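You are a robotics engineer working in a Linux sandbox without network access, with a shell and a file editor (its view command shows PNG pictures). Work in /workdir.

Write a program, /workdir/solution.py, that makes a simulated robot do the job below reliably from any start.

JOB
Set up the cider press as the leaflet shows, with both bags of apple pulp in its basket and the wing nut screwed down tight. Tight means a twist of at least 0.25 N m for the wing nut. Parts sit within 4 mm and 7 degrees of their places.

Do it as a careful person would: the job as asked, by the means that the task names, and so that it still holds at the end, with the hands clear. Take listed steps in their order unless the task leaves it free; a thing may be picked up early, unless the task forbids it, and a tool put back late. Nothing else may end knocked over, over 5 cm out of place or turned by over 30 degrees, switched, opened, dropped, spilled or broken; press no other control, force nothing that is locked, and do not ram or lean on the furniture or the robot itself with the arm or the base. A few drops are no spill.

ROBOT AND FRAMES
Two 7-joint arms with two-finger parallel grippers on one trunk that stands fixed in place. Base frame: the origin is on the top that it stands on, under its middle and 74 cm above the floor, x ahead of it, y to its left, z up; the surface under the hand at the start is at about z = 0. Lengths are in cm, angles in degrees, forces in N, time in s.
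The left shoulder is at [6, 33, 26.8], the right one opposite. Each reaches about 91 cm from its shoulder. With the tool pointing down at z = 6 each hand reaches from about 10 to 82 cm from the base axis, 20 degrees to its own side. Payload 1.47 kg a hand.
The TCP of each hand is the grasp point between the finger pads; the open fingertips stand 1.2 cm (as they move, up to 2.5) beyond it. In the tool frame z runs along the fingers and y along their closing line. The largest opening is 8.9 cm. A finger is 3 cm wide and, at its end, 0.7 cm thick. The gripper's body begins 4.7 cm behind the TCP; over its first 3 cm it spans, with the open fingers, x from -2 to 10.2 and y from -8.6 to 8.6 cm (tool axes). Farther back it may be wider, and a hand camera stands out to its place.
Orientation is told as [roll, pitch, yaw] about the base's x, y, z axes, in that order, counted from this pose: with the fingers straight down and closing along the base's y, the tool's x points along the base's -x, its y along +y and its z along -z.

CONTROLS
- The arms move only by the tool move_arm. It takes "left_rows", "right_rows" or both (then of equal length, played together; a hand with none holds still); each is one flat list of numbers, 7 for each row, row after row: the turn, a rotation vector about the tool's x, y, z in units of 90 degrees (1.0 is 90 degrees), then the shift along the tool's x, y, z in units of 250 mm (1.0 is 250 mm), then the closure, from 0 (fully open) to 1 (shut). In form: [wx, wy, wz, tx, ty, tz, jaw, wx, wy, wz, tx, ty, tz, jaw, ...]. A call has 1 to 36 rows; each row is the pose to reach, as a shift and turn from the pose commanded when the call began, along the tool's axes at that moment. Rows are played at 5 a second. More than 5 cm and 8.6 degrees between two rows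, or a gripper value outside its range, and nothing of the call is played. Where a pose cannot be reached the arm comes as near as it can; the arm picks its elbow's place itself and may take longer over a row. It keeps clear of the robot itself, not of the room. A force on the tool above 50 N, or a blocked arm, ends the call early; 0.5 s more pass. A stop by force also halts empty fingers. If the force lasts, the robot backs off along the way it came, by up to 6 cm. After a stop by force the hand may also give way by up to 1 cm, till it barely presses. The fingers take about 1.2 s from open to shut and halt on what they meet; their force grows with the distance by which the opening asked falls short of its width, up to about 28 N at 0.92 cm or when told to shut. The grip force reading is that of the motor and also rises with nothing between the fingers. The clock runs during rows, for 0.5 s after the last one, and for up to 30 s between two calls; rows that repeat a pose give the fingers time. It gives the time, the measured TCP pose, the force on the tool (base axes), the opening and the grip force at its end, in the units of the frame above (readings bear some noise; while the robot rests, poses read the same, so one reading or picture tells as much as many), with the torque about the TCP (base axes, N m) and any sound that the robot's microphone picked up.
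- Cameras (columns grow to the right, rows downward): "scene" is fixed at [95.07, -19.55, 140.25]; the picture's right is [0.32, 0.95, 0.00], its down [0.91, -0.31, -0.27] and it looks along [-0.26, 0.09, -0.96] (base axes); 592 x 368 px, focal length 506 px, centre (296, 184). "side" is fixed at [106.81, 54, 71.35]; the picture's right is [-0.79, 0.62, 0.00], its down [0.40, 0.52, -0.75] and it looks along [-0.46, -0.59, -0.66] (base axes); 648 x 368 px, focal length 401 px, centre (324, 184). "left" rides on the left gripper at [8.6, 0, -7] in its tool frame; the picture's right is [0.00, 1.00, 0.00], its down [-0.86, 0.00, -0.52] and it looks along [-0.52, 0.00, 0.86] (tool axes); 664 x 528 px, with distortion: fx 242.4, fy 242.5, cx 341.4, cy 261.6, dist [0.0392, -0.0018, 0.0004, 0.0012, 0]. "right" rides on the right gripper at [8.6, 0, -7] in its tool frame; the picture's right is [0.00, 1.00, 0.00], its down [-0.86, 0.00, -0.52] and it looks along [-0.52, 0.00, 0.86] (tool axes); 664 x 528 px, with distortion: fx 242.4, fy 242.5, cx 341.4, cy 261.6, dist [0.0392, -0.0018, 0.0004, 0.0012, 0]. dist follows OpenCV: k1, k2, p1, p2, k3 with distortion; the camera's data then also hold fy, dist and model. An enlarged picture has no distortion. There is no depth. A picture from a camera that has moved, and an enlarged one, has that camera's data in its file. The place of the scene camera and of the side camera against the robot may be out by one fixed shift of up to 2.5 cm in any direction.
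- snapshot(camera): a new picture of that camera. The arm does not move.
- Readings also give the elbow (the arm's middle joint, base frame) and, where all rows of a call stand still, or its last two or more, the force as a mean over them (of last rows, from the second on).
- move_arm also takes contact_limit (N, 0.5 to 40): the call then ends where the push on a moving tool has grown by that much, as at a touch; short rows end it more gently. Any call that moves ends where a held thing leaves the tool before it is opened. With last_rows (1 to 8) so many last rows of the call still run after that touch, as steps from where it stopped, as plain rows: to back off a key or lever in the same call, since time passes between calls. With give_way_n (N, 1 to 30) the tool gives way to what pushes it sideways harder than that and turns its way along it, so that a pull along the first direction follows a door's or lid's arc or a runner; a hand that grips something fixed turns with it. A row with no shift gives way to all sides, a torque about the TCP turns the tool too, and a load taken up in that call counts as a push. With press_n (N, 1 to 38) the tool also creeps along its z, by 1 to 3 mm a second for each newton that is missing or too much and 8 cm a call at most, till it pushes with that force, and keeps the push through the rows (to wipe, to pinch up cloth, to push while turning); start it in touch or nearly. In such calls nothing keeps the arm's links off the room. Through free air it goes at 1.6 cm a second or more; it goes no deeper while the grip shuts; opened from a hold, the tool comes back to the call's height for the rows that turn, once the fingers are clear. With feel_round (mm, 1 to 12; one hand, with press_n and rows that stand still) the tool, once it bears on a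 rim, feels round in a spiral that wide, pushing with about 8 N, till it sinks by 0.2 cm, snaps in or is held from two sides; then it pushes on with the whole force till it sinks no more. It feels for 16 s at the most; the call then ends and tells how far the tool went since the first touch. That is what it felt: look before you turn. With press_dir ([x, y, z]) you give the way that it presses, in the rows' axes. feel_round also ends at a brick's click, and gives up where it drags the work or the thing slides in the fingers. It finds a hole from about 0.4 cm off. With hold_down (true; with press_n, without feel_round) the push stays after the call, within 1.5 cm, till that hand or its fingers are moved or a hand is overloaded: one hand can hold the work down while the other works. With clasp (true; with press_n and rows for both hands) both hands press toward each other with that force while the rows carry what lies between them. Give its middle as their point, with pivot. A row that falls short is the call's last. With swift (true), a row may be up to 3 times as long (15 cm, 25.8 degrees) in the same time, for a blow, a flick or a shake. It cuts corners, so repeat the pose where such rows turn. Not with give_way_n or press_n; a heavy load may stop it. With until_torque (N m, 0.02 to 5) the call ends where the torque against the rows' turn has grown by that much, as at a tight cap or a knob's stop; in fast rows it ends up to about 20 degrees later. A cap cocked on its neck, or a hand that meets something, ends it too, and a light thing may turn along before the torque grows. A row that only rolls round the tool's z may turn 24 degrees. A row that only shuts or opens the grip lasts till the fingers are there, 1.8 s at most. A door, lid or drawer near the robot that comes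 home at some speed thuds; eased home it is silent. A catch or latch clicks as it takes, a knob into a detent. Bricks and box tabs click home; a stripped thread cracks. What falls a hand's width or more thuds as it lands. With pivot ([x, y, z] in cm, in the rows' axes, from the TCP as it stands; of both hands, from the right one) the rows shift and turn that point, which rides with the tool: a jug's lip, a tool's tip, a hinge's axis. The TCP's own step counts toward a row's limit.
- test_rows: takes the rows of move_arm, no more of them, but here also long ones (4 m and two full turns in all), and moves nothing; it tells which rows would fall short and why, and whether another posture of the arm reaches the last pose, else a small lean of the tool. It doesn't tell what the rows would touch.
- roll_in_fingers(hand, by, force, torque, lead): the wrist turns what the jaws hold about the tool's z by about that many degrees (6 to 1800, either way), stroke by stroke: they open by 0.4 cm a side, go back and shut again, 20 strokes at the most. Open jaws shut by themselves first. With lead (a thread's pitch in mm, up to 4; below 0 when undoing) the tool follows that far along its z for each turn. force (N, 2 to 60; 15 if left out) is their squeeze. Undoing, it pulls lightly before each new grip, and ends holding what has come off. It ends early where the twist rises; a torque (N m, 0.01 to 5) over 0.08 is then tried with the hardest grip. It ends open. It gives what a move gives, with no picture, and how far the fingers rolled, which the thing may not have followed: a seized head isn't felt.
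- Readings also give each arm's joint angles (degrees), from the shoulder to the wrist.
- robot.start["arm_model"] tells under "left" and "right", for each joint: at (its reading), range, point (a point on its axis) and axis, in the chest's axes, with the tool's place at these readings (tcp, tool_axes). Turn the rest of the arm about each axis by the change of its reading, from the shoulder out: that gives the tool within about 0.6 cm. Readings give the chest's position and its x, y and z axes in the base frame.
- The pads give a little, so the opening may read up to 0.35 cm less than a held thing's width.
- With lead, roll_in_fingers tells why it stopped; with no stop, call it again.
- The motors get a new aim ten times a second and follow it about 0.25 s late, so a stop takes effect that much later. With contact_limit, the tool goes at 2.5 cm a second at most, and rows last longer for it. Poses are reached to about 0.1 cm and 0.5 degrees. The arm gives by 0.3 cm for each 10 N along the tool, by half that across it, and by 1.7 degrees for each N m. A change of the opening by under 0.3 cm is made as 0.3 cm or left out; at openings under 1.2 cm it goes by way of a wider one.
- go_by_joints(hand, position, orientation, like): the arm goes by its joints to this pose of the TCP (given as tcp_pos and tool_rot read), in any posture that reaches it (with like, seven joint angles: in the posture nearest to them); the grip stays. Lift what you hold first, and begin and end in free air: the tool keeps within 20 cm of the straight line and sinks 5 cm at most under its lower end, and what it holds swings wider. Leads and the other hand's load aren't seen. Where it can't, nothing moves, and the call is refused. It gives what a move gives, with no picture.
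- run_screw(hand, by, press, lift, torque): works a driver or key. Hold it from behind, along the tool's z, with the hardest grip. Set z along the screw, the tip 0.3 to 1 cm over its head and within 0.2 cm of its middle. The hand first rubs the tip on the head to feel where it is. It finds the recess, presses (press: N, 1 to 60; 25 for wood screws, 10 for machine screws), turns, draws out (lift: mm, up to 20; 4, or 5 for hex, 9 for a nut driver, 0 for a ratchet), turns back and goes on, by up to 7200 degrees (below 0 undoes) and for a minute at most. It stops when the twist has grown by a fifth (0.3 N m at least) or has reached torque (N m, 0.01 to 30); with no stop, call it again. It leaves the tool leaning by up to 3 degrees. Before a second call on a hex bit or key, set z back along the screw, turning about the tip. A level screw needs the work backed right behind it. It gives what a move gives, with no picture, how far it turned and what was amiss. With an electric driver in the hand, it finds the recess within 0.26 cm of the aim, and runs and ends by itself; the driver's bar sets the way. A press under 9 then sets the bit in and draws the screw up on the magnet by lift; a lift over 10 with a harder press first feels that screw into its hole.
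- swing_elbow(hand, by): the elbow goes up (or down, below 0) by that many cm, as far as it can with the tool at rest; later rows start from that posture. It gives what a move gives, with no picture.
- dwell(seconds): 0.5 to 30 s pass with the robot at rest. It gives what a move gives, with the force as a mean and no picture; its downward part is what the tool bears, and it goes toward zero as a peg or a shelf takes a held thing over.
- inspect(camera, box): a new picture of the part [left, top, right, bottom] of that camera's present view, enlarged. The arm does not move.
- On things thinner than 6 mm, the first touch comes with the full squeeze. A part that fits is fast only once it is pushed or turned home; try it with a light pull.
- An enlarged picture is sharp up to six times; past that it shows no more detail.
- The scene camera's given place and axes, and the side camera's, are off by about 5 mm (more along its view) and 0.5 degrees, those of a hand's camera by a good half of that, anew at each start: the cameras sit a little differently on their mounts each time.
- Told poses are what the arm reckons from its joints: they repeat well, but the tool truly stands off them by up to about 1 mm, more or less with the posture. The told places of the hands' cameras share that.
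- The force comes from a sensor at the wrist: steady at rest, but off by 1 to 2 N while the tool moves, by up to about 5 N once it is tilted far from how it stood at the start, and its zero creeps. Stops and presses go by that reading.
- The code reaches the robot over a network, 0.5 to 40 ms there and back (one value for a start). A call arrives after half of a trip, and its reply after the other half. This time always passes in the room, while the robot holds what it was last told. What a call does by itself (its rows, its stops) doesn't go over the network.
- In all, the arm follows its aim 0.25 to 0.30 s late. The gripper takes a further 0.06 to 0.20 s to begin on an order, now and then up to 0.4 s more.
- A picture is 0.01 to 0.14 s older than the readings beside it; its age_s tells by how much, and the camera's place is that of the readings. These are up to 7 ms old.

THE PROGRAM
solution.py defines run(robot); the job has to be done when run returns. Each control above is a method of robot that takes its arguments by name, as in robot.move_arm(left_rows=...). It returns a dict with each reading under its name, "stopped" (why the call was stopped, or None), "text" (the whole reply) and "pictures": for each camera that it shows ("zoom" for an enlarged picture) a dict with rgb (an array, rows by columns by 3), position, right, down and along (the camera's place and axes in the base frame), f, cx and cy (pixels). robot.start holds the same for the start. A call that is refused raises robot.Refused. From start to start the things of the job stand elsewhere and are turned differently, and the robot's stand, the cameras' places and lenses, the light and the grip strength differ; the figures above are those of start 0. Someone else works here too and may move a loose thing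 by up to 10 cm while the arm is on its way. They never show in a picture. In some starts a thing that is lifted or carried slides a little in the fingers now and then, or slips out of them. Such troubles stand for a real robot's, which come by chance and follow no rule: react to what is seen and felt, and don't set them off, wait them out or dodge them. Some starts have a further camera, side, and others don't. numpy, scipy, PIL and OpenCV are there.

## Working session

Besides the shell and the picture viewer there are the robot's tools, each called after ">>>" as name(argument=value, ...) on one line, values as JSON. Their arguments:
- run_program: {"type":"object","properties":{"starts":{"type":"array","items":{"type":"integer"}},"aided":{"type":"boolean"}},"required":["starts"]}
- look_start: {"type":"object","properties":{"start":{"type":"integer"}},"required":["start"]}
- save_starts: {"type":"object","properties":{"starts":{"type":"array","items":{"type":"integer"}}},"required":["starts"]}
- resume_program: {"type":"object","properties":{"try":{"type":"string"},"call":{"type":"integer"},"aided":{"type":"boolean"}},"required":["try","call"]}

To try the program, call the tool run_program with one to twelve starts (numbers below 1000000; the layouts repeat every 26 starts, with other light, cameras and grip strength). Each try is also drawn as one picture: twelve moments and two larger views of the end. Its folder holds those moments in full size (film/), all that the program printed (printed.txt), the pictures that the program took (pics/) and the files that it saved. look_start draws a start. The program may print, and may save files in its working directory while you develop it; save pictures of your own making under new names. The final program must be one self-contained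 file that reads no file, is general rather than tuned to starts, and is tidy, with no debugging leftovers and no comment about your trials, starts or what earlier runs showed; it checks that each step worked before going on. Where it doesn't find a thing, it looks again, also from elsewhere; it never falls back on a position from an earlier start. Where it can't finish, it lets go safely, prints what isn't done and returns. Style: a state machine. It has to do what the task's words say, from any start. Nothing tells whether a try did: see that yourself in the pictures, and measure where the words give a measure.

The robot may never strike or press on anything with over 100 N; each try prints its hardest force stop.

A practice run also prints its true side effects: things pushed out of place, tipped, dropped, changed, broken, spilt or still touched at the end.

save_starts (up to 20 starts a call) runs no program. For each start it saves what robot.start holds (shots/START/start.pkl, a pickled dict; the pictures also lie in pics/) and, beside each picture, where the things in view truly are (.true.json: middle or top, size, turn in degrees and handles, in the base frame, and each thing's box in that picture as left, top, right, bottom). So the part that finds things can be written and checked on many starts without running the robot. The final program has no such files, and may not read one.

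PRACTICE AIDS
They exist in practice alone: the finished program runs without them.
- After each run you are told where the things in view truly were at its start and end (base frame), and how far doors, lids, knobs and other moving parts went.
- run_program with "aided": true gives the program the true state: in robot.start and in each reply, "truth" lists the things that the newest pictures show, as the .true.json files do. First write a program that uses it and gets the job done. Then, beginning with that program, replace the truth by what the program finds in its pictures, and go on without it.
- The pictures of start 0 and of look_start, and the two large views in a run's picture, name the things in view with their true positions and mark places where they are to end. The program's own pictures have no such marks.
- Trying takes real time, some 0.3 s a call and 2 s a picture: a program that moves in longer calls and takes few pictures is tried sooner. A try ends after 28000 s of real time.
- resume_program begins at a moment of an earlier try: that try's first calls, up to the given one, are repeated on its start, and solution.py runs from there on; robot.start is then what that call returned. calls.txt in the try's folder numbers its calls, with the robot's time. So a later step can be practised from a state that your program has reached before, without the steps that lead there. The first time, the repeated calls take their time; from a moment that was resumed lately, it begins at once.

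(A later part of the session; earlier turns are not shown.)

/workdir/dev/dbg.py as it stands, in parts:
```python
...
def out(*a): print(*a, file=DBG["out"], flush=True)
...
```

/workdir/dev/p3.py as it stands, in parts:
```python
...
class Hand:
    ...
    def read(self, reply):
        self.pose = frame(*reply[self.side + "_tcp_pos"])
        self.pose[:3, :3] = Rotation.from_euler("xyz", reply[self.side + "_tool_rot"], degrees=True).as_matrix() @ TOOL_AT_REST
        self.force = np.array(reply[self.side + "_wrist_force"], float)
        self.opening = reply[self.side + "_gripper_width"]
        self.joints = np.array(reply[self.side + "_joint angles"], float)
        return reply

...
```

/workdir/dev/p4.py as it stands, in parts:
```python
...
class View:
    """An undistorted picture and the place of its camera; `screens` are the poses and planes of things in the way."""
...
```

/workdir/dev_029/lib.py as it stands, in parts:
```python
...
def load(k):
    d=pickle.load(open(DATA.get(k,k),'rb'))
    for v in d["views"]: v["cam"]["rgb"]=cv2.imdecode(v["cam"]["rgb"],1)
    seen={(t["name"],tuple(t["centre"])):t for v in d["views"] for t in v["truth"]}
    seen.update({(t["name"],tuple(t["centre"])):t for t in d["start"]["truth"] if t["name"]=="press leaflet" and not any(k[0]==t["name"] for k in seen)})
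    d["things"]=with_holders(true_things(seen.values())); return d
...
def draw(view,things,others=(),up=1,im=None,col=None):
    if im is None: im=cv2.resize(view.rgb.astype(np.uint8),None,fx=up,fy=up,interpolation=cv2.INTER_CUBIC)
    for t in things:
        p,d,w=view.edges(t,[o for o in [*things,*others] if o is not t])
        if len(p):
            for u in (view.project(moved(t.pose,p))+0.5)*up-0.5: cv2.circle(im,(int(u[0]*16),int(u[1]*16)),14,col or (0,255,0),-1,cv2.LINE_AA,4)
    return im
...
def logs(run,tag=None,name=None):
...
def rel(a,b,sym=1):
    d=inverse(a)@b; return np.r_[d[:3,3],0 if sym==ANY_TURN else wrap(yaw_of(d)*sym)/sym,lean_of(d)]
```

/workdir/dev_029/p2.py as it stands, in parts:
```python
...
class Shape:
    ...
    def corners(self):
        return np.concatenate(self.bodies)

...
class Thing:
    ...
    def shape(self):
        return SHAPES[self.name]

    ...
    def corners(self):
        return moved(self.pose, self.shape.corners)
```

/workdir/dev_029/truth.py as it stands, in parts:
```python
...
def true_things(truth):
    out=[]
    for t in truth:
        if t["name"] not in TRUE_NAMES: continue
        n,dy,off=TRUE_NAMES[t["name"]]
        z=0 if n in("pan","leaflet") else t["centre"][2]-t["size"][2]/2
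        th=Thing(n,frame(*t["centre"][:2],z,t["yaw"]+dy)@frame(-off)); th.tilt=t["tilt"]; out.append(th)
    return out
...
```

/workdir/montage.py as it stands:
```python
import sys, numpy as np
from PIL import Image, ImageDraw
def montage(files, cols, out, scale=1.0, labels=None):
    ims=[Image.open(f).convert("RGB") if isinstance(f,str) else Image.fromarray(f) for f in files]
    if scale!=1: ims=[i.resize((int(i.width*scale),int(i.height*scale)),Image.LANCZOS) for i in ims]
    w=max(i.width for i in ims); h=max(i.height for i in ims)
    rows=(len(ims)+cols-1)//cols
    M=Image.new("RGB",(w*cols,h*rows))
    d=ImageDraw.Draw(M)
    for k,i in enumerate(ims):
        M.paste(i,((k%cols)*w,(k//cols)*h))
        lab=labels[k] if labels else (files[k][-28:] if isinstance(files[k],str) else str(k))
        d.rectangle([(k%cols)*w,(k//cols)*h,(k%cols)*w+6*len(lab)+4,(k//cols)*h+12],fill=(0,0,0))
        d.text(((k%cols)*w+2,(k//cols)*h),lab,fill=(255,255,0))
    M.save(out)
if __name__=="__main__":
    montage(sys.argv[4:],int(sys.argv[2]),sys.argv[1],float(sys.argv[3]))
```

```bash
cd /workdir; cat dev/dbg.py dev/truth.py dev/x_bias.py dev/lib.py
```

```text
# ---- dev only: logging against the practice aid
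import pickle, time
np.set_printoptions(suppress=True, precision=2, linewidth=200)
DBG = dict(truth=[], log=[], time=0, job=None, calls=0, out=open("dbg.txt", "w"))
def out(*a): print(*a, file=DBG["out"], flush=True)
class Spy:
    def __init__(self, robot): self._r = robot; self.start = robot.start; self.Refused = robot.Refused
    def __getattr__(self, name):
        f = getattr(self._r, name)
        def call(**k):
            r = f(**k); DBG["time"] = r.get("time_s", DBG["time"]); DBG["calls"] += 1
            if name == "inspect":
                if DBG.get("last") != "inspect": DBG["truth"] = []
                DBG["truth"] = list({(t["name"], tuple(t["centre"])): t for t in DBG["truth"] + r.get("truth", [])}.values())
            DBG["last"] = name
            if r.get("stopped") and ("contact_limit" not in k or "left the tool" in r["stopped"]) and name != "roll_in_fingers": out("      !", name, r["stopped"][:90])
            for key in r:
                if "sound" in key and r[key]: out("      sound", r[key])
            return r
        return call
def say(*a): out("     ", *a)
def trace(job, state):
    DBG["job"] = job
    out("[%.0f s, call %d, cpu %.0f] %s" % (DBG["time"], DBG["calls"], time.process_time(), state.__name__))
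def show_plan(job):
    p = job.plan; take = p.part.pose @ p.grip
    out("   PLAN", p.part.name, p.hand.side, "cost %.1f" % p.cost, "at", p.part.pose[:3, 3], "h %.0f t %.0f" % (heading_of(take), tilt_of(take)), "put h %.0f" % heading_of(job.pan.pose @ p.place @ p.grip), p.seat, "side", np.sign(p.grip[1, 3]))
def rel(a, b, sym):
    d = inverse(a) @ b
    return "%5.2f %5.2f %5.2f y%5.1f t%4.1f" % (*d[:3, 3], 0 if sym == ANY_TURN else wrap(yaw_of(d) * sym) / sym, lean_of(d))
def true_of(name, pose):
    c = [t for t in true_things(DBG["truth"]) if t.name == name]
    return min(c, key=lambda t: np.linalg.norm(t.corners().mean(0) - Thing(name, pose).corners().mean(0))) if c else None
def true_off(name, place):
    job = DBG["job"]; t, pan = true_of(name, place), true_of("pan", job.pan.pose)
    return "" if not (t and pan) else "TRUE " + rel(pan.pose @ inverse(job.pan.pose) @ place, t.pose, t.shape.symmetry)[:-6] + " tilt %d" % t.tilt
def peek(tag, hand):
    job = DBG["job"]
    if job.plan.part.name == "bag":
        DBG["last"] = None; hand.look(job.pan.corners(), 1.0); out("    %-7s bag" % tag, true_off("bag", job.pan.pose @ job.plan.place), "side", np.sign(job.plan.grip[1, 3]))
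def final(job):
    hand = job.plan.hand; job.fly(hand, hand.viewpoint(job.pan.pose[:3, 3], job.relief())); nut = job.seated[-1]; job.seated.remove(nut)
    note("final", job.both_views(hand, nut), nut, 0, job.things()); job.seated.append(nut)
def note(tag, views, thing, match, others=(), before=None):
    name = thing.name.replace(" with holder", "").replace(" rim", ""); sym = ANY_TURN if name == "washer" else thing.shape.symmetry
    line = "    %-7s %-15s m %.2f" % (tag, thing.name[:15], match)
    if before is not None: line += " | moved " + rel(before, thing.pose, sym)
    t = true_of(name, thing.pose)
    if t:
        line += " | err " + rel(t.pose, thing.pose, sym)[:-6] + " tilt %d/%.0f" % (t.tilt, lean_of(thing.pose))
        if tag in ("verify", "half"): line += " | " + true_off(name, before)
    out(line)
    if tag != "half":
        DBG["log"].append(dict(tag=tag, time=DBG["time"], name=thing.name, after=thing.pose, before=before, match=match, others=[(o.name, o.pose) for o in others], truth=DBG["truth"],
            views=[dict(cam={**v.picture, "rgb": cv2.imencode(".jpg", v.picture["rgb"], [1, 95])[1]}, pose=v.pose, screens=v.screens) for v in views]))
_init = View.__init__
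def _keep(self, picture, *a): _init(self, picture, *a); self.picture = picture
View.__init__ = _keep
_run = run
def run(robot):
    try: _run(Spy(robot))
    finally: pickle.dump(DBG["log"], open("log.pkl", "wb"))


# ---- dev only: poses from the practice aid
TRUE_NAMES={"press pan":("pan",-90,0.51),"drain plate":("drain plate",0,0),"basket half":("basket half",90,3.55),"lock staple":("staple",-90,0),
 "apple pulp bag":("bag",90,2.95),"half-moon plate":("half-moon plate",90,2.95),"press block":("block",-90,0),"thrust plate":("thrust plate",0,0),
 "brass washer":("washer",-90,0),"wing nut":("wing nut",0,0),"press leaflet":("leaflet",-90,0)}
def true_things(truth):
    out=[]
    for t in truth:
        if t["name"] not in TRUE_NAMES: continue
        n,dy,off=TRUE_NAMES[t["name"]]
        z=0 if n in("pan","leaflet") else t["centre"][2]-t["size"][2]/2
        th=Thing(n,frame(*t["centre"][:2],z,t["yaw"]+dy)@frame(-off)); th.tilt=t["tilt"]; out.append(th)
    return out
def with_holders(ts):
    return ts+[Thing(t.name+" holder",t.pose.copy()) for t in ts if t.name in("staple","washer") and t.pose[2,3]<3]
def start_truth(i):
    import json,pickle
    s=pickle.load(open(f'/workdir/shots/{i}/start.pkl','rb')); seen={}
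    for c in s['pictures']:
        for t in json.load(open(f'/workdir/shots/{i}/pics/000_{c}.true.json'))['things']: seen[(t['name'],tuple(t['centre']))]=t
    return s,true_things(seen.values())

import random
_show = show_plan
def show_plan(job):
    _show(job)
    if job.plan.part.name == "bag":
        KINDS["bag"].bias = random.Random(int(job.plan.part.pose[0, 3] * 1000)).choice([(0.28, -0.3), (0.45, -0.25)]); say("bias", KINDS["bag"].bias)
import sys,pickle,time,glob,os
sys.path.insert(0,'/workdir')
for _f in ("p1","p2","p3","p4","p5","truth"): exec(compile(open(f'/workdir/dev/{_f}.py').read(),_f,'exec'))
from montage import montage
np.set_printoptions(suppress=True,precision=2,linewidth=200)
DATA={int(p.split("start")[1].split("/")[0]):p for p in glob.glob('/workdir/runs/02[67]_*/views.pkl')}
def load(k):
    d=pickle.load(open(DATA.get(k,k),'rb'))
    for v in d["views"]: v["cam"]["rgb"]=cv2.imdecode(v["cam"]["rgb"],1)
    seen={(t["name"],tuple(t["centre"])):t for v in d["views"] for t in v["truth"]}
    seen.update({(t["name"],tuple(t["centre"])):t for t in d["start"]["truth"] if t["name"]=="press leaflet" and not any(k[0]==t["name"] for k in seen)})
    d["things"]=with_holders(true_things(seen.values())); return d
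def hand_view(v,err=np.eye(4)):
    return View(v["cam"],err,[(v["tool"],planes_of(gripper_bodies(v["opening"])[:-2]))])
def draw(view,things,others=(),up=1,im=None,col=None):
    if im is None: im=cv2.resize(view.rgb.astype(np.uint8),None,fx=up,fy=up,interpolation=cv2.INTER_CUBIC)
    for t in things:
        p,d,w=view.edges(t,[o for o in [*things,*others] if o is not t])
        if len(p):
            for u in (view.project(moved(t.pose,p))+0.5)*up-0.5: cv2.circle(im,(int(u[0]*16),int(u[1]*16)),14,col or (0,255,0),-1,cv2.LINE_AA,4)
    return im
def crop(im,view,thing,up=1,pad=0.8,size=590):
    uv=(view.project(moved(thing.pose,thing.shape.corners))+.5)*up; lo,hi=uv.min(0),uv.max(0); c=(lo+hi)/2; r=(hi-lo).max()/2+pad*view.scale(thing.pose[:3,3])*up
    s=size/(2*r); return cv2.warpAffine(im,np.array([[s,0,size/2-s*c[0]],[0,s,size/2-s*c[1]]]),(size,size),flags=cv2.INTER_LINEAR)
def section(views,poses,rs,zs,angles=np.arange(0,360,6)):
    acc=np.zeros((len(zs),len(rs)))
    for V,P in zip(views,poses):
        g=np.sqrt(cv2.Sobel(V.tones,-1,1,0)**2+cv2.Sobel(V.tones,-1,0,1)**2).sum(2)[...,None]/8; g=g/(g+.05)
        R,Z,A=np.meshgrid(rs,zs,np.radians(angles)); pts=np.stack([R*np.cos(A),R*np.sin(A),Z],-1)
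        acc+=sample(g,V.project(moved(P,pts.reshape(-1,3)).reshape(len(zs),-1,3))).reshape(len(zs),len(rs),-1).mean(2)
    return acc/len(views)
def show(acc,rs,zs,s):
    a=(acc-acc.min())/(acc.max()-acc.min()); im=cv2.applyColorMap((a*255).astype(np.uint8),cv2.COLORMAP_TURBO)[::-1,:,::-1]; im=cv2.resize(im,None,fx=s,fy=s,interpolation=cv2.INTER_CUBIC)
    for r in np.arange(math.ceil(rs[0]*2)/2,rs[-1],.5): x=int(((r-rs[0])/(rs[1]-rs[0])+.5)*s); cv2.line(im,(x,0),(x,9999),(255,255,255),1); cv2.putText(im,"%.1f"%r,(x+2,im.shape[0]-4),0,.5,(255,255,255))
    for z in np.arange(math.ceil(zs[0]*2)/2,zs[-1],.5): y=im.shape[0]-int(((z-zs[0])/(zs[1]-zs[0])+.5)*s); cv2.line(im,(0,y),(9999,y),(255,255,255),1); cv2.putText(im,"%.1f"%z,(2,y-2),0,.5,(255,255,255))
    return im
RES=pickle.load(open('dev/cal.pkl','rb'))
def plane(views,poses,o,ex,ey,us,vs,edge=True):
    acc=0;n=0
    U,W=np.meshgrid(us,vs); pts=np.array(o)+U[...,None]*np.array(ex)+W[...,None]*np.array(ey)
    for V,P in zip(views,poses):
        if not hasattr(V,'g'): g=np.sqrt(cv2.Sobel(V.tones,-1,1,0)**2+cv2.Sobel(V.tones,-1,0,1)**2).sum(2)[...,None]/8; V.g=g/(g+.05)
        acc=acc+sample(V.g if edge else V.rgb,V.project(moved(P,pts.reshape(-1,3))).reshape(len(vs),-1,2))
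    return acc/len(views)
def pre_views(keys=None):
  for k in keys or sorted(DATA):
    d=load(k); x,p=RES[k]
    for v in d["views"]:
        if not v["tag"].endswith("pre"): continue
        n=v["tag"][:-4]; V=hand_view(v,nudge(x[:6] if v["side"]=="left" else x[6:12]))
        t=min([t for t in d["things"] if t.name==n],key=lambda t:np.linalg.norm(V.project(moved(t.pose,t.shape.corners)).mean(0)-V.size/2))
        yield k,n,V,Thing(n,t.pose.copy()),[o for o in d["things"] if o is not t and np.linalg.norm(o.pose[:2,3]-t.pose[:2,3])<15],v
def scene_of(d):
    return View(stitch([v["cam"] for v in d["views"] if v["tag"]=="mosaic"],d["start"]["pictures"]["scene"],3))
def logs(run,tag=None,name=None):
    L=pickle.load(open(glob.glob(f'/workdir/runs/{run}*/log.pkl')[0],'rb')); out=[]
    for e in L:
        if (tag is None or e["tag"] in tag) and (name is None or e["name"].startswith(name)):
            e["cam"]["rgb"]=cv2.imdecode(e["cam"]["rgb"],1); V=View(e["cam"],screens=e["screens"]); V.pose=e["pose"]; e["view"]=V
            e["thing"]=Thing(e["name"],e["after"]); e["others"]=[Thing(*o) for o in e["others"]]
            n=e["name"].replace(" with holder","").replace(" rim",""); e["trues"]=true_things(e["truth"]); c=[t for t in e["trues"] if t.name==n]
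            e["true"]=min(c,key=lambda t:np.linalg.norm(t.corners().mean(0)-e["thing"].corners().mean(0))) if c else None
            out.append(e)
    return out
def rel(a,b,sym=1):
    d=inverse(a)@b; return np.r_[d[:3,3],0 if sym==ANY_TURN else wrap(yaw_of(d)*sym)/sym,lean_of(d)]
```

```bash
cd /workdir; grep -n "" runs/030_start61/dbg.txt | sed -n 30,110p | cut -c1-190; sed -n 135,158p runs/030_start61/calls.txt | cut -c1-200
```

```text
30:    press   pan             m 0.79 | moved  0.02  0.11  0.00 y  0.1 t 0.0 | err -0.03  0.16  0.00 y -0.3 tilt 0/0
31:      line up [ 0.12  0.07 -0.04]
32:    load    drain plate     m 0.66 | moved -0.21 -0.20  0.10 y  0.0 t 2.5 | err -0.14  0.05  0.04 y  0.0 tilt 2/2
33:[129 s, call 83, cpu 55] place
34:      lower 16.6 [0. 0.] False left 16.60 [-0.5  0.8 -1.5]
35:      lower 1.5 [0. 0.] False left 1.57 [-0.3  0.7 -1.5]
36:      line up [ 0.11  0.07 -0.02]
37:    load    drain plate     m 0.75 | moved -0.02 -0.03 -0.02 y  0.0 t 0.1 | err -0.13  0.08  0.05 y  0.0 tilt 0/0
38:      lower -0.5 [0. 0.] True left 0.04 [-0.5  0.8 -1.6]
39:[146 s, call 93, cpu 55] verify
40:    press   pan             m 0.85 | moved -0.03 -0.12  0.00 y -0.1 t 0.0 | err -0.06  0.05  0.00 y -0.4 tilt 0/0
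41:      line up [ 0.08 -0.01 -0.01]
42:    verify  drain plate     m 0.78 | moved -0.06  0.03 -0.01 y  0.0 t 0.5 | err -0.05  0.03 -0.01 y  0.0 tilt 0/1 | TRUE -0.01  0.01  0.00 y  0.0 tilt 0
43:[149 s, call 97, cpu 56] choose
44:   PLAN basket half right cost 7.5 at [ 58.4  -49.07   0.69] h -92 t -22 put h -90 (0, 0, 4.5, 180) side -1.0
45:[149 s, call 97, cpu 57] approach
46:    sight   basket half     m 0.75 | moved  0.03 -0.14 -0.13 y  0.2 t 0.3 | err  0.08 -0.19  0.16 y  0.4 tilt 0/0
47:[156 s, call 99, cpu 57] grasp
48:    sight   basket half     m 0.74 | moved -0.08 -0.05 -0.01 y  0.1 t 0.5 | err  0.00 -0.24  0.15 y  0.5 tilt 0/1
49:      width 1.25
50:[164 s, call 104, cpu 58] carry
51:    press   pan             m 0.78 | moved  0.09  0.05  0.00 y  0.1 t 0.0 | err  0.02  0.09  0.00 y -0.3 tilt 0/0
52:      line up [ 0.16  0.03 -0.01]
53:    load    basket half     m 0.61 | moved -0.02  0.11  0.00 y -0.9 t 0.5 | err  0.04 -0.06  0.17 y -0.1 tilt 1/0
54:[172 s, call 111, cpu 59] place
55:      lower 16.6 [0. 0.] False left 16.70 [-0.4  0.9 -1.7]
56:      lower 3.0 [0. 0.] False left 3.01 [-0.4  0.9 -1.6]
57:      line up [ 0.18  0.02 -0.02]
58:    load    basket half     m 0.59 | moved -0.05  0.04 -0.06 y  0.0 t 0.4 | err  0.08 -0.07  0.15 y -0.1 tilt 0/1
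59:      lower -0.5 [0. 0.] True left 0.14 [-0.5  1.  -1.7]
60:[194 s, call 125, cpu 60] verify
61:    press   pan             m 0.79 | moved -0.09 -0.06  0.00 y -0.1 t 0.0 | err -0.07  0.03  0.00 y -0.4 tilt 0/0
62:    half    basket half     m 0.72 | moved -0.08  0.01 -0.00 y  0.5 t 0.0 | err  0.14 -0.02 -0.00 y  0.0 tilt 0/0 | TRUE -0.16  0.00  0.00 y  0.0 tilt 0
63:      line up [ 0.07 -0.   -0.01]
64:    verify  basket half     m 0.61 | moved -0.12  0.02  0.03 y  0.7 t 0.3 | err  0.11 -0.02  0.03 y  0.3 tilt 0/0 | TRUE -0.16  0.00  0.00 y  0.0 tilt 0
65:[199 s, call 131, cpu 61] choose
66:   PLAN basket half right cost 7.9 at [ 36.69 -58.01   0.72] h -27 t -22 put h -90 (0, 0, 4.5, 0) side 1.0
67:[199 s, call 131, cpu 61] approach
68:    sight   basket half     m 0.74 | moved  0.12 -0.01 -0.01 y  0.3 t 0.1 | err  0.16  0.02  0.21 y  0.3 tilt 0/0
69:[203 s, call 133, cpu 62] grasp
70:    sight   basket half     m 0.75 | moved  0.02 -0.00 -0.09 y -0.1 t 0.2 | err  0.18  0.02  0.12 y  0.2 tilt 0/0
71:      width 1.25
72:[212 s, call 140, cpu 62] carry
73:    press   pan             m 0.18 | moved  0.03  0.10  0.00 y -0.1 t 0.0 | err -0.03  0.13  0.00 y -0.5 tilt 0/0
74:      SETBACK carry the press is not where it was
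75:[217 s, call 142, cpu 62] recover
76:      SETBACK recover the right arm fell short by 1.1 cm and 2 degrees
77:[222 s, call 143, cpu 62] recover
78:    sight   basket half     m 0.62 | moved -0.02  0.42 -0.32 y -2.7 t 0.1 | err  0.07 -0.01  0.30 y  0.5 tilt 0/0
79:    press   pan             m 0.72 | moved  0.03  0.03  0.00 y  0.1 t 0.0 | err -0.04  0.06  0.00 y -0.3 tilt 0/0
80:    half    basket half     m 0.26 | moved  0.02  0.07  0.00 y  1.9 t 0.0 | err -0.01 -0.05 -0.00 y-22.4 tilt 0/0 | TRUE  0.05  0.06  0.00 y 24.0 tilt 0
81:[241 s, call 153, cpu 64] find_parts
82:[241 s, call 153, cpu 64] choose
83:   PLAN basket half right cost 8.0 at [ 36.37 -57.72   0.3 ] h -30 t -22 put h -90 (0, 0, 4.5, 0) side 1.0
84:[241 s, call 153, cpu 64] approach
85:    sight   basket half     m 0.73 | moved  0.11  0.03 -0.08 y  0.0 t 0.2 | err  0.18  0.02  0.22 y  0.5 tilt 0/0
86:[245 s, call 155, cpu 64] grasp
87:    sight   basket half     m 0.73 | moved -0.08  0.06 -0.05 y -0.1 t 0.7 | err  0.10  0.08  0.17 y  0.4 tilt 0/1
88:      width 1.25
89:[255 s, call 162, cpu 65] carry
90:    press   pan             m 0.69 | moved  0.04  0.10  0.00 y -0.1 t 0.0 | err -0.00  0.16  0.00 y -0.5 tilt 0/0
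91:    half    basket half     m 0.32 | moved  0.13  0.06  0.00 y  2.0 t 0.0 | err  0.02 -0.18 -0.00 y-22.4 tilt 0/0 | TRUE  0.05  0.06  0.00 y 24.0 tilt 0
92:      line up [ 0.13  0.07 -0.02]
93:    load    basket half     m 0.66 | moved  0.05  0.00 -0.11 y  0.6 t 0.3 | err  0.01  0.11  0.12 y -0.6 tilt 1/1
94:[262 s, call 167, cpu 66] place
95:      lower 16.6 [0. 0.] False left 16.51 [ 0.1  0.9 -1.8]
96:      lower 3.0 [0. 0.] True left 9.97 [-0.3  1.  -1.4]
97:      line up [ 0.13  0.06 -0.02]
98:    load    basket half     m 0.66 | moved -0.06 -0.09  0.03 y  0.0 t 0.6 | err  0.08  0.03  0.00 y -0.4 tilt 0/1
99:      lower 3.0 [0.17 0.  ] True left 10.01 [ 0.1  1.  -1.7]
100:      line up [ 0.13  0.06 -0.02]
101:    load    basket half     m 0.65 | moved -0.04 -0.07  0.04 y  0.1 t 0.5 | err -0.00  0.08  0.05 y -0.3 tilt 1/1
102:      lower 3.0 [0.   0.17] True left 10.02 [ 0.1  0.9 -1.9]
103:      line up [ 0.13  0.06 -0.02]
104:    load    basket half     m 0.66 | moved -0.03 -0.39 -0.05 y  0.2 t 2.6 | err  0.03 -0.15  0.08 y -0.1 tilt 3/3
105:      lower 3.0 [-0.17  0.  ] True left 9.98 [-0.1  1.1 -1.8]
106:      line up [ 0.13  0.06 -0.02]
107:    load    basket half     m 0.64 | moved -0.04 -0.61 -0.06 y  0.4 t 3.8 | err  0.07 -0.17  0.02 y -0.2 tilt 4/4
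108:      lower 3.0 [-0.   -0.17] True left 9.98 [ 0.3  0.9 -1.5]
109:      line up [ 0.13  0.06 -0.01]
110:    load    basket half     m 0.63 | moved -0.02 -0.07  0.01 y  0.2 t 0.7 | err  0.10  0.08 -0.01 y  0.0 tilt 1/1
135 204.9 s move_arm
136 205.7 s move_arm
137 208.7 s move_arm
138 208.7 s inspect
139 210.3 s move_arm
140 211.7 s move_arm
141 216.6 s move_arm
142 216.6 s inspect
143 221.6 s move_arm
144 222.5 s move_arm
145 226.8 s move_arm
146 228.2 s move_arm
147 232.9 s move_arm
148 234.0 s move_arm
149 235.2 s go_by_joints
150 237.5 s move_arm
151 237.6 s inspect
152 241.3 s move_arm
153 241.3 s inspect
154 245.3 s move_arm
155 245.3 s inspect
156 246.7 s move_arm
157 247.4 s move_arm
158 248.2 s move_arm
```

```bash
cd /workdir; python - <<'E'
import re
s=open('dev/lib.py').read()
a=s.index('def logs(');b=s.index('def rel(')
new='''def logs(run,tag=None,name=None):
    L=pickle.load(open(glob.glob(f'/workdir/runs/{run}*/log.pkl')[0],'rb')); out=[]
    for e in L:
        if (tag is None or e["tag"] in tag) and (name is None or e["name"].startswith(name)):
            Vs=[]
            for v in e["views"]:
                v["cam"]["rgb"]=cv2.imdecode(v["cam"]["rgb"],1); V=View(v["cam"],screens=v["screens"]); V.pose=v["pose"]; Vs.append(V)
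            e["views"]=Vs; e["view"]=Vs[0]
            e["thing"]=Thing(e["name"],e["after"]); e["others"]=[Thing(*o) for o in e["others"]]
            n=e["name"].replace(" with holder","").replace(" rim",""); e["trues"]=true_things(e["truth"]); c=[t for t in e["trues"] if t.name==n]
            e["true"]=min(c,key=lambda t:np.linalg.norm(t.corners().mean(0)-e["thing"].corners().mean(0))) if c else None
            out.append(e)
    return out
'''
open('dev/lib.py','w').write(s[:a]+new+s[b:])
E
ls runs/030_start61 runs/030_start61/film runs/030_start61/pics | head -50
```

```text
runs/030_start61:
calls.txt
dbg.txt
film
film.png
log.pkl
pics
printed.txt
solution.py

runs/030_start61/film:
00_0s.png
01_41s.png
02_127s.png
03_191s.png
04_270s.png
05_375s.png
06_573s.png
07_784s.png
08_970s.png
09_1143s.png
10_1412s.png
11_1581s.png

runs/030_start61/pics:
000_left.json
000_left.png
000_right.json
000_right.png
000_scene.json
000_scene.png
000_side.json
000_side.png
006_zoom.json
006_zoom.png
007_zoom.json
007_zoom.png
008_zoom.json
008_zoom.png
009_zoom.json
009_zoom.png
010_zoom.json
010_zoom.png
011_zoom.json
011_zoom.png
012_zoom.json
012_zoom.png
013_zoom.json
013_zoom.png
014_zoom.json
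```

```bash
cd /workdir; cat montage.py; ls runs/030_start61/pics | grep png | awk -F_ '$1>125 && $1<170'; python - <<'E'
import cv2,sys
sys.path.insert(0,'/workdir')
from montage import montage
import numpy as np
R='/workdir/runs/030_start61/'
ims=[cv2.imread(R+f) for f in ('film/03_191s.png','film/04_270s.png','pics/133_zoom.png','pics/142_zoom.png','pics/151_zoom.png','pics/153_zoom.png')]
ims=[cv2.resize(i,(600,int(600*i.shape[0]/i.shape[1]))) for i in ims]
h=max(i.shape[0] for i in ims)
ims=[cv2.copyMakeBorder(i,0,h-i.shape[0],0,0,0) for i in ims]
cv2.imwrite('/workdir/v/a.png',np.vstack([np.hstack(ims[:3]),np.hstack(ims[3:])]))
E
```

```text
import sys, numpy as np
from PIL import Image, ImageDraw
def montage(files, cols, out, scale=1.0, labels=None):
    ims=[Image.open(f).convert("RGB") if isinstance(f,str) else Image.fromarray(f) for f in files]
    if scale!=1: ims=[i.resize((int(i.width*scale),int(i.height*scale)),Image.LANCZOS) for i in ims]
    w=max(i.width for i in ims); h=max(i.height for i in ims)
    rows=(len(ims)+cols-1)//cols
    M=Image.new("RGB",(w*cols,h*rows))
    d=ImageDraw.Draw(M)
    for k,i in enumerate(ims):
        M.paste(i,((k%cols)*w,(k//cols)*h))
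        lab=labels[k] if labels else (files[k][-28:] if isinstance(files[k],str) else str(k))
        d.rectangle([(k%cols)*w,(k//cols)*h,(k%cols)*w+6*len(lab)+4,(k//cols)*h+12],fill=(0,0,0))
        d.text(((k%cols)*w+2,(k//cols)*h),lab,fill=(255,255,0))
    M.save(out)
if __name__=="__main__":
    montage(sys.argv[4:],int(sys.argv[2]),sys.argv[1],float(sys.argv[3]))
126_zoom.png
137_zoom.png
138_zoom.png
149_zoom.png
150_zoom.png
151_zoom.png
154_zoom.png
159_zoom.png
164_zoom.png[ WARN:0@0.077] global loadsave.cpp:275 findDecoder imread_('/workdir/runs/030_start61/pics/133_zoom.png'): can't open/read file: check file path/integrity
[ WARN:0@0.077] global loadsave.cpp:275 findDecoder imread_('/workdir/runs/030_start61/pics/142_zoom.png'): can't open/read file: check file path/integrity
[ WARN:0@0.091] global loadsave.cpp:275 findDecoder imread_('/workdir/runs/030_start61/pics/153_zoom.png'): can't open/read file: check file path/integrity
Traceback (most recent call last):
  File "<stdin>", line 7, in <module>
AttributeError: 'NoneType' object has no attribute 'shape'
```

View /workdir/v/a.png

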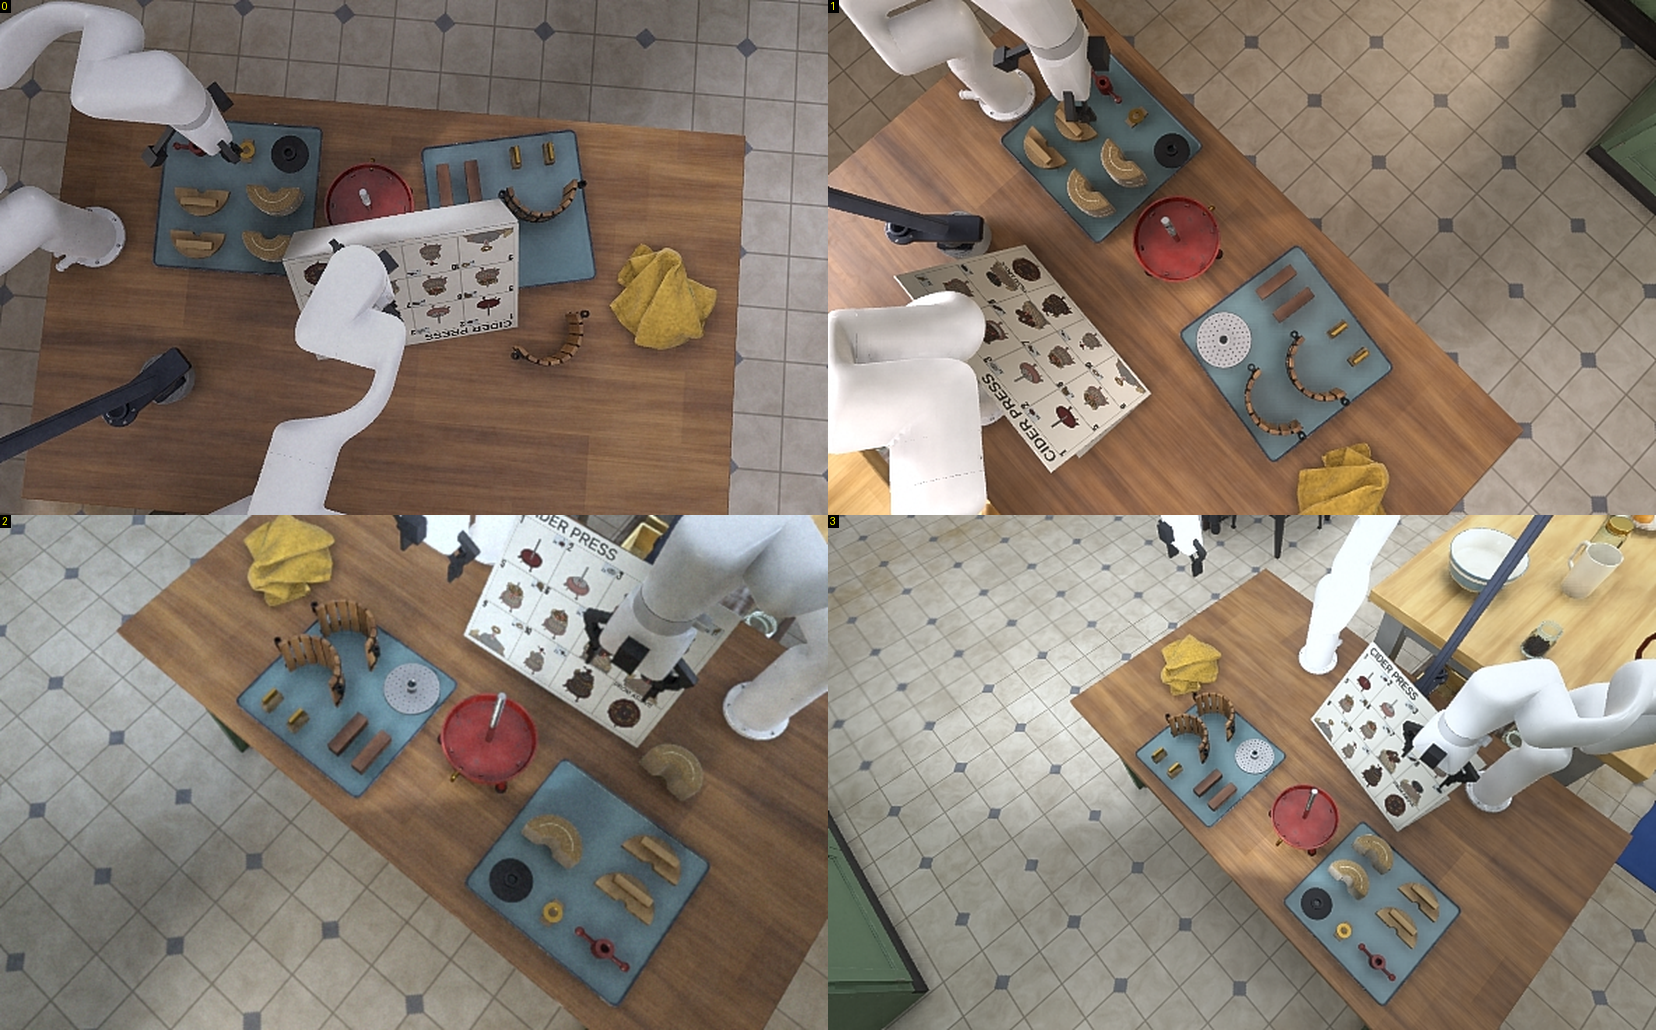

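```bash
cd /workdir; rm v/a.png; R=runs/030_start61; python montage.py v/a.png 3 0.8 $R/film/03_191s.png $R/film/04_270s.png $R/pics/137_zoom.png $R/pics/149_zoom.png $R/pics/150_zoom.png $R/pics/151_zoom.png; python -c "
from PIL import Image; print(Image.open('v/a.png').size)"; cat $R/printed.txt | head; grep -n "" $R/calls.txt | sed -n 1,5p
```

```text
(1593, 838)
Setback in 'carry': the press is not where it was.
Setback in 'recover': the right arm fell short by 1.1 cm and 2 degrees.
Setback in 'place': the basket half does not go down to its place.
Setback in 'place': the basket half cannot be made out between the fingers.
Setback in 'place': the basket half does not go down to its place.
Setback in 'place': the basket half does not go down to its place.
Setback in 'place': the basket half does not go down to its place.
Setback in 'place': the basket half does not go down to its place.
Setback in 'place': the basket half does not go down to its place.
Setback in 'place': the basket half cannot be made out between the fingers.
1:1 1.4 s move_arm
2:2 5.0 s go_by_joints
3:3 6.3 s move_arm
4:4 9.9 s go_by_joints
5:5 9.9 s inspect
```

View /workdir/v/a.png

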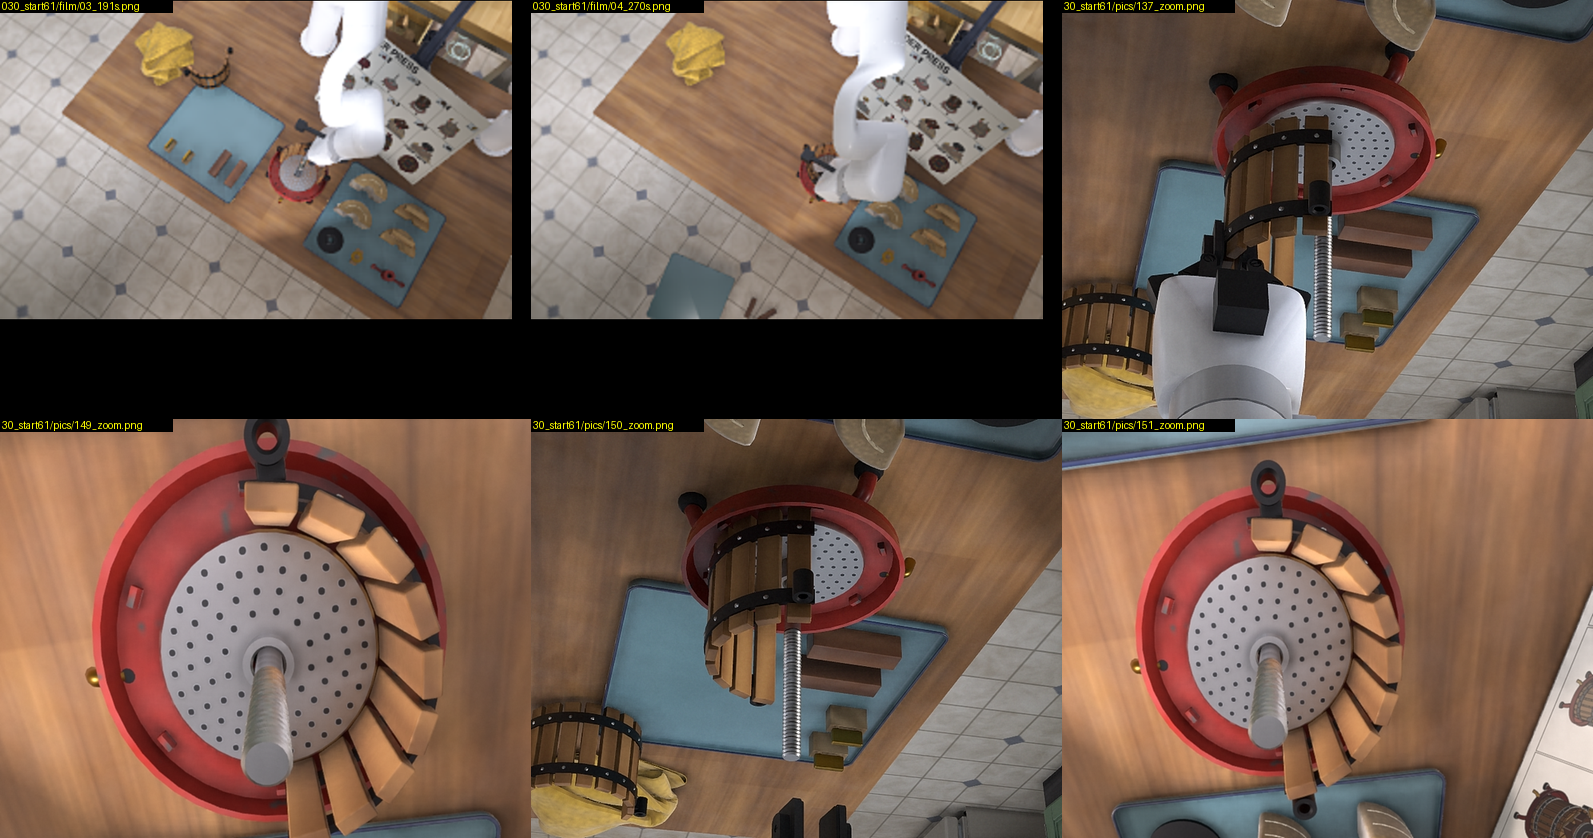

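```bash
cd /workdir; cat > dev/t30.py <<'E'
exec(open('/workdir/dev/lib.py').read())
L=logs('030_start61')
ims=[];labs=[]
for e in L:
    if 199<e['time']<258:
        ims.append(draw(e['view'],[e['thing']],e['others'])); labs.append('%s %s %.0f m%.2f'%(e['tag'],e['name'],e['time'],e['match']))
        print(labs[-1],[ (t['name'],t['centre'],t['yaw']) for t in e['truth'] if 'tray' in t['name'] or 'cloth' in t['name']])
montage(ims[:8],4,'v/a.png',0.6,labs)
E
python dev/t30.py
```

```text
sight basket half 203 m0.74 [('basket tray', [54.6, -42.8, 1.5], 88.0)]
sight basket half 209 m0.75 [('basket tray', [54.6, -42.8, 1.5], 88.0)]
press pan 217 m0.18 [('basket tray', [70.3, -19.7, 11.8], 34.0)]
sight basket half 238 m0.62 []
press pan 241 m0.72 [('pulp tray', [53.5, 14.7, 0.6], 89.0)]
sight basket half 245 m0.73 []
sight basket half 251 m0.73 []
```

View /workdir/v/a.png

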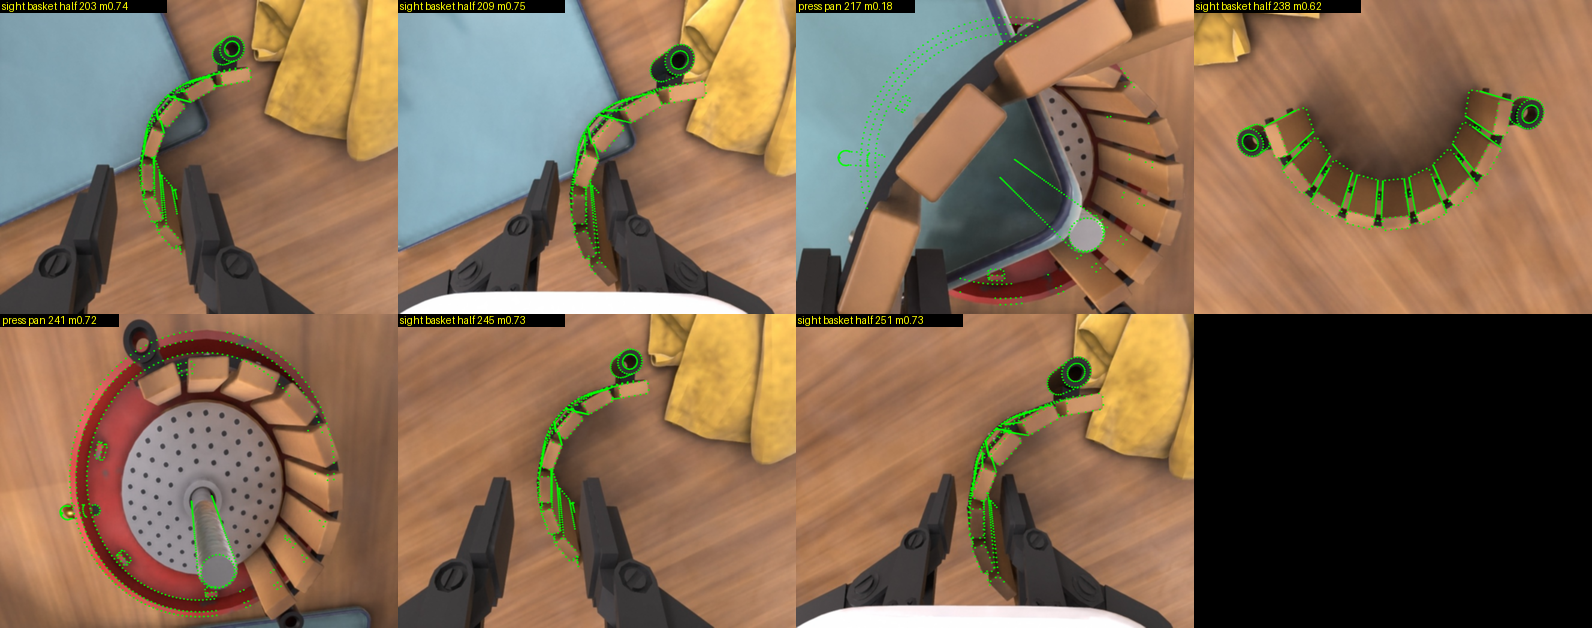

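```bash
cd /workdir; python - <<'E'
import json,glob
for i in range(13):
    seen={}
    for f in glob.glob(f'/workdir/shots/{i}/pics/*.true.json'):
        for t in json.load(open(f))['things']: seen[(t['name'],tuple(t['centre']))]=t
    print(i,[(t['name'][:8],t['centre'],t['yaw'],t['tilt']) for t in seen.values() if 'basket' in t['name']])
    if i==9: print([ (t['name'],t['size']) for t in seen.values()])
E
python montage.py v/a.png 3 0.9 runs/030_start61/pics/000_scene.png runs/030_start61/film/01_41s.png runs/030_start61/film/02_127s.png; sed -n 1,22p runs/030_start61/dbg.txt | cut -c1-150
```

```text
0 [('basket h', [41.7, -38.2, 5.4], 85.0, 0), ('basket h', [52.2, -39.0, 5.4], 85.0, 0)]
1 [('basket h', [39.7, -28.4, 5.4], 88.0, 0), ('basket h', [50.2, -28.8, 5.4], 88.0, 0)]
2 [('basket h', [45.4, -23.4, 5.4], 92.0, 0), ('basket h', [55.9, -23.0, 5.4], 92.0, 0)]
3 [('basket h', [45.7, -38.9, 5.4], 91.0, 0), ('basket h', [56.2, -38.8, 5.4], 91.0, 0)]
4 [('basket h', [40.6, -20.1, 5.4], 94.0, 0), ('basket h', [51.1, -19.3, 5.4], 94.0, 0)]
5 [('basket h', [64.1, -45.0, 5.0], 171.0, 0), ('basket h', [80.9, -21.9, 5.4], 147.0, 0)]
6 [('basket h', [39.4, -38.9, 5.4], -23.0, 0), ('basket h', [53.5, -39.2, 5.4], 87.0, 0), ('basket t', [53.3, -32.9, 1.5], 87.0, 0)]
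7 [('basket h', [46.4, -36.5, 5.4], 92.0, 0), ('basket h', [56.9, -36.2, 5.4], 92.0, 0)]
8 [('basket h', [45.6, -30.4, 5.4], 91.0, 0), ('basket h', [56.1, -30.2, 5.4], 91.0, 0), ('basket t', [55.5, -24.0, 1.5], 91.0, 0)]
9 [('basket h', [38.3, -54.9, 5.5], -27.0, 0), ('basket h', [54.9, -49.0, 5.4], 88.0, 0)]
[('press pan', [18.2, 20.6, 22.6]), ('drain plate', [11.7, 11.7, 2.4]), ('basket half', [17.5, 6.8, 10.0]), ('lock staple', [0.8, 3.6, 4.2]), ('apple pulp bag', [11.2, 5.3, 7.0]), ('half-moon plate', [11.5, 5.6, 2.8]), ('press block', [2.6, 9.2, 2.6]), ('basket half', [17.5, 6.8, 10.0]), ('lock staple', [0.8, 3.6, 4.2]), ('apple pulp bag', [11.2, 5.3, 7.0]), ('half-moon plate', [11.5, 5.6, 2.8]), ('press block', [2.6, 9.2, 2.6]), ('thrust plate', [8.0, 8.0, 2.0]), ('brass washer', [3.4, 3.4, 0.4]), ('wing nut', [10.8, 3.2, 3.2]), ('pulp tray', [33.0, 32.0, 1.2])]
10 [('basket h', [40.6, -35.4, 5.4], 93.0, 0), ('basket h', [51.1, -34.8, 5.4], 93.0, 0)]
11 [('basket h', [64.7, -34.3, 5.4], 128.0, 0), ('basket h', [73.0, -27.9, 5.4], 128.0, 0)]
12 [('basket h', [43.3, -30.6, 5.4], 98.0, 0), ('basket h', [53.7, -29.2, 5.4], 98.0, 0)]
[0 s, call 0, cpu 0] prepare
[10 s, call 4, cpu 0] find_press
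    leaflet leaflet         m 0.69
    pan     pan rim         m 0.87 | err  0.58 -0.76  0.00 y  0.0 tilt 0/0
[10 s, call 14, cpu 3] calibrate
    cal     pan             m 0.82 | err -0.05  0.05  0.00 y -0.4 tilt 0/0
[49 s, call 37, cpu 10] find_parts
    sight   wing nut        m 0.87 | moved -0.11  0.21  0.04 y  0.1 t 0.3 | err  0.12  0.11  0.04 y  0.3 tilt 0/0
    sight   half-moon plate m 0.77 | moved  0.25  0.14 -0.08 y  0.2 t 0.8 | err  0.18 -0.13 -0.08 y  0.6 tilt 0/1
    sight   half-moon plate m 0.81 | moved  0.21  0.13 -0.03 y  0.1 t 0.7 | err  0.12 -0.14 -0.03 y  0.5 tilt 0/1
    sight   washer with hol m 0.82 | moved  0.16  0.08  0.00 y  0.0 t 0.0 | err -0.12  0.11  0.00 y  0.0 tilt 0/0
    sight   bag             m 0.90 | moved  0.19  0.00  0.03 y  0.4 t 0.9 | err  0.24 -0.16  0.03 y  0.3 tilt 0/1
    sight   bag             m 0.88 | moved  0.16  0.03  0.01 y  0.5 t 0.4 | err  0.19 -0.13  0.01 y  0.3 tilt 0/0
    sight   thrust plate    m 0.85 | moved -0.18 -0.01 -0.02 y  0.0 t 0.1 | err  0.11  0.11 -0.02 y  0.0 tilt 0/0
    sight   block           m 0.83 | moved -0.15 -0.01 -0.18 y  0.4 t 0.8 | err  0.10  0.01 -0.18 y  0.5 tilt 0/1
    sight   drain plate     m 0.64 | moved  0.26  0.12 -0.41 y  0.0 t 2.6 | err  0.15 -0.22 -0.41 y  0.0 tilt 0/3
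    sight   block           m 0.83 | moved  0.13 -0.00 -0.13 y  0.3 t 0.7 | err  0.10 -0.03 -0.13 y  0.4 tilt 0/1
    sight   staple with hol m 0.86 | moved -0.09 -0.03  0.00 y  0.6 t 0.0 | err  0.08 -0.10  0.00 y  0.2 tilt 0/0
    sight   basket half     m 0.72 | moved -0.17 -0.09  0.29 y -0.3 t 0.0 | err  0.04 -0.06  0.29 y  0.2 tilt 0/0
    sight   staple with hol m 0.87 | moved -0.09 -0.21  0.00 y  1.0 t 0.0 | err  0.06  0.04  0.00 y  0.4 tilt 0/0
    sight   basket half     m 0.69 | moved  0.07 -0.19  0.32 y  0.6 t 0.2 | err  0.05  0.03  0.22 y -0.0 tilt 0/0
[108 s, call 69, cpu 54] choose
```

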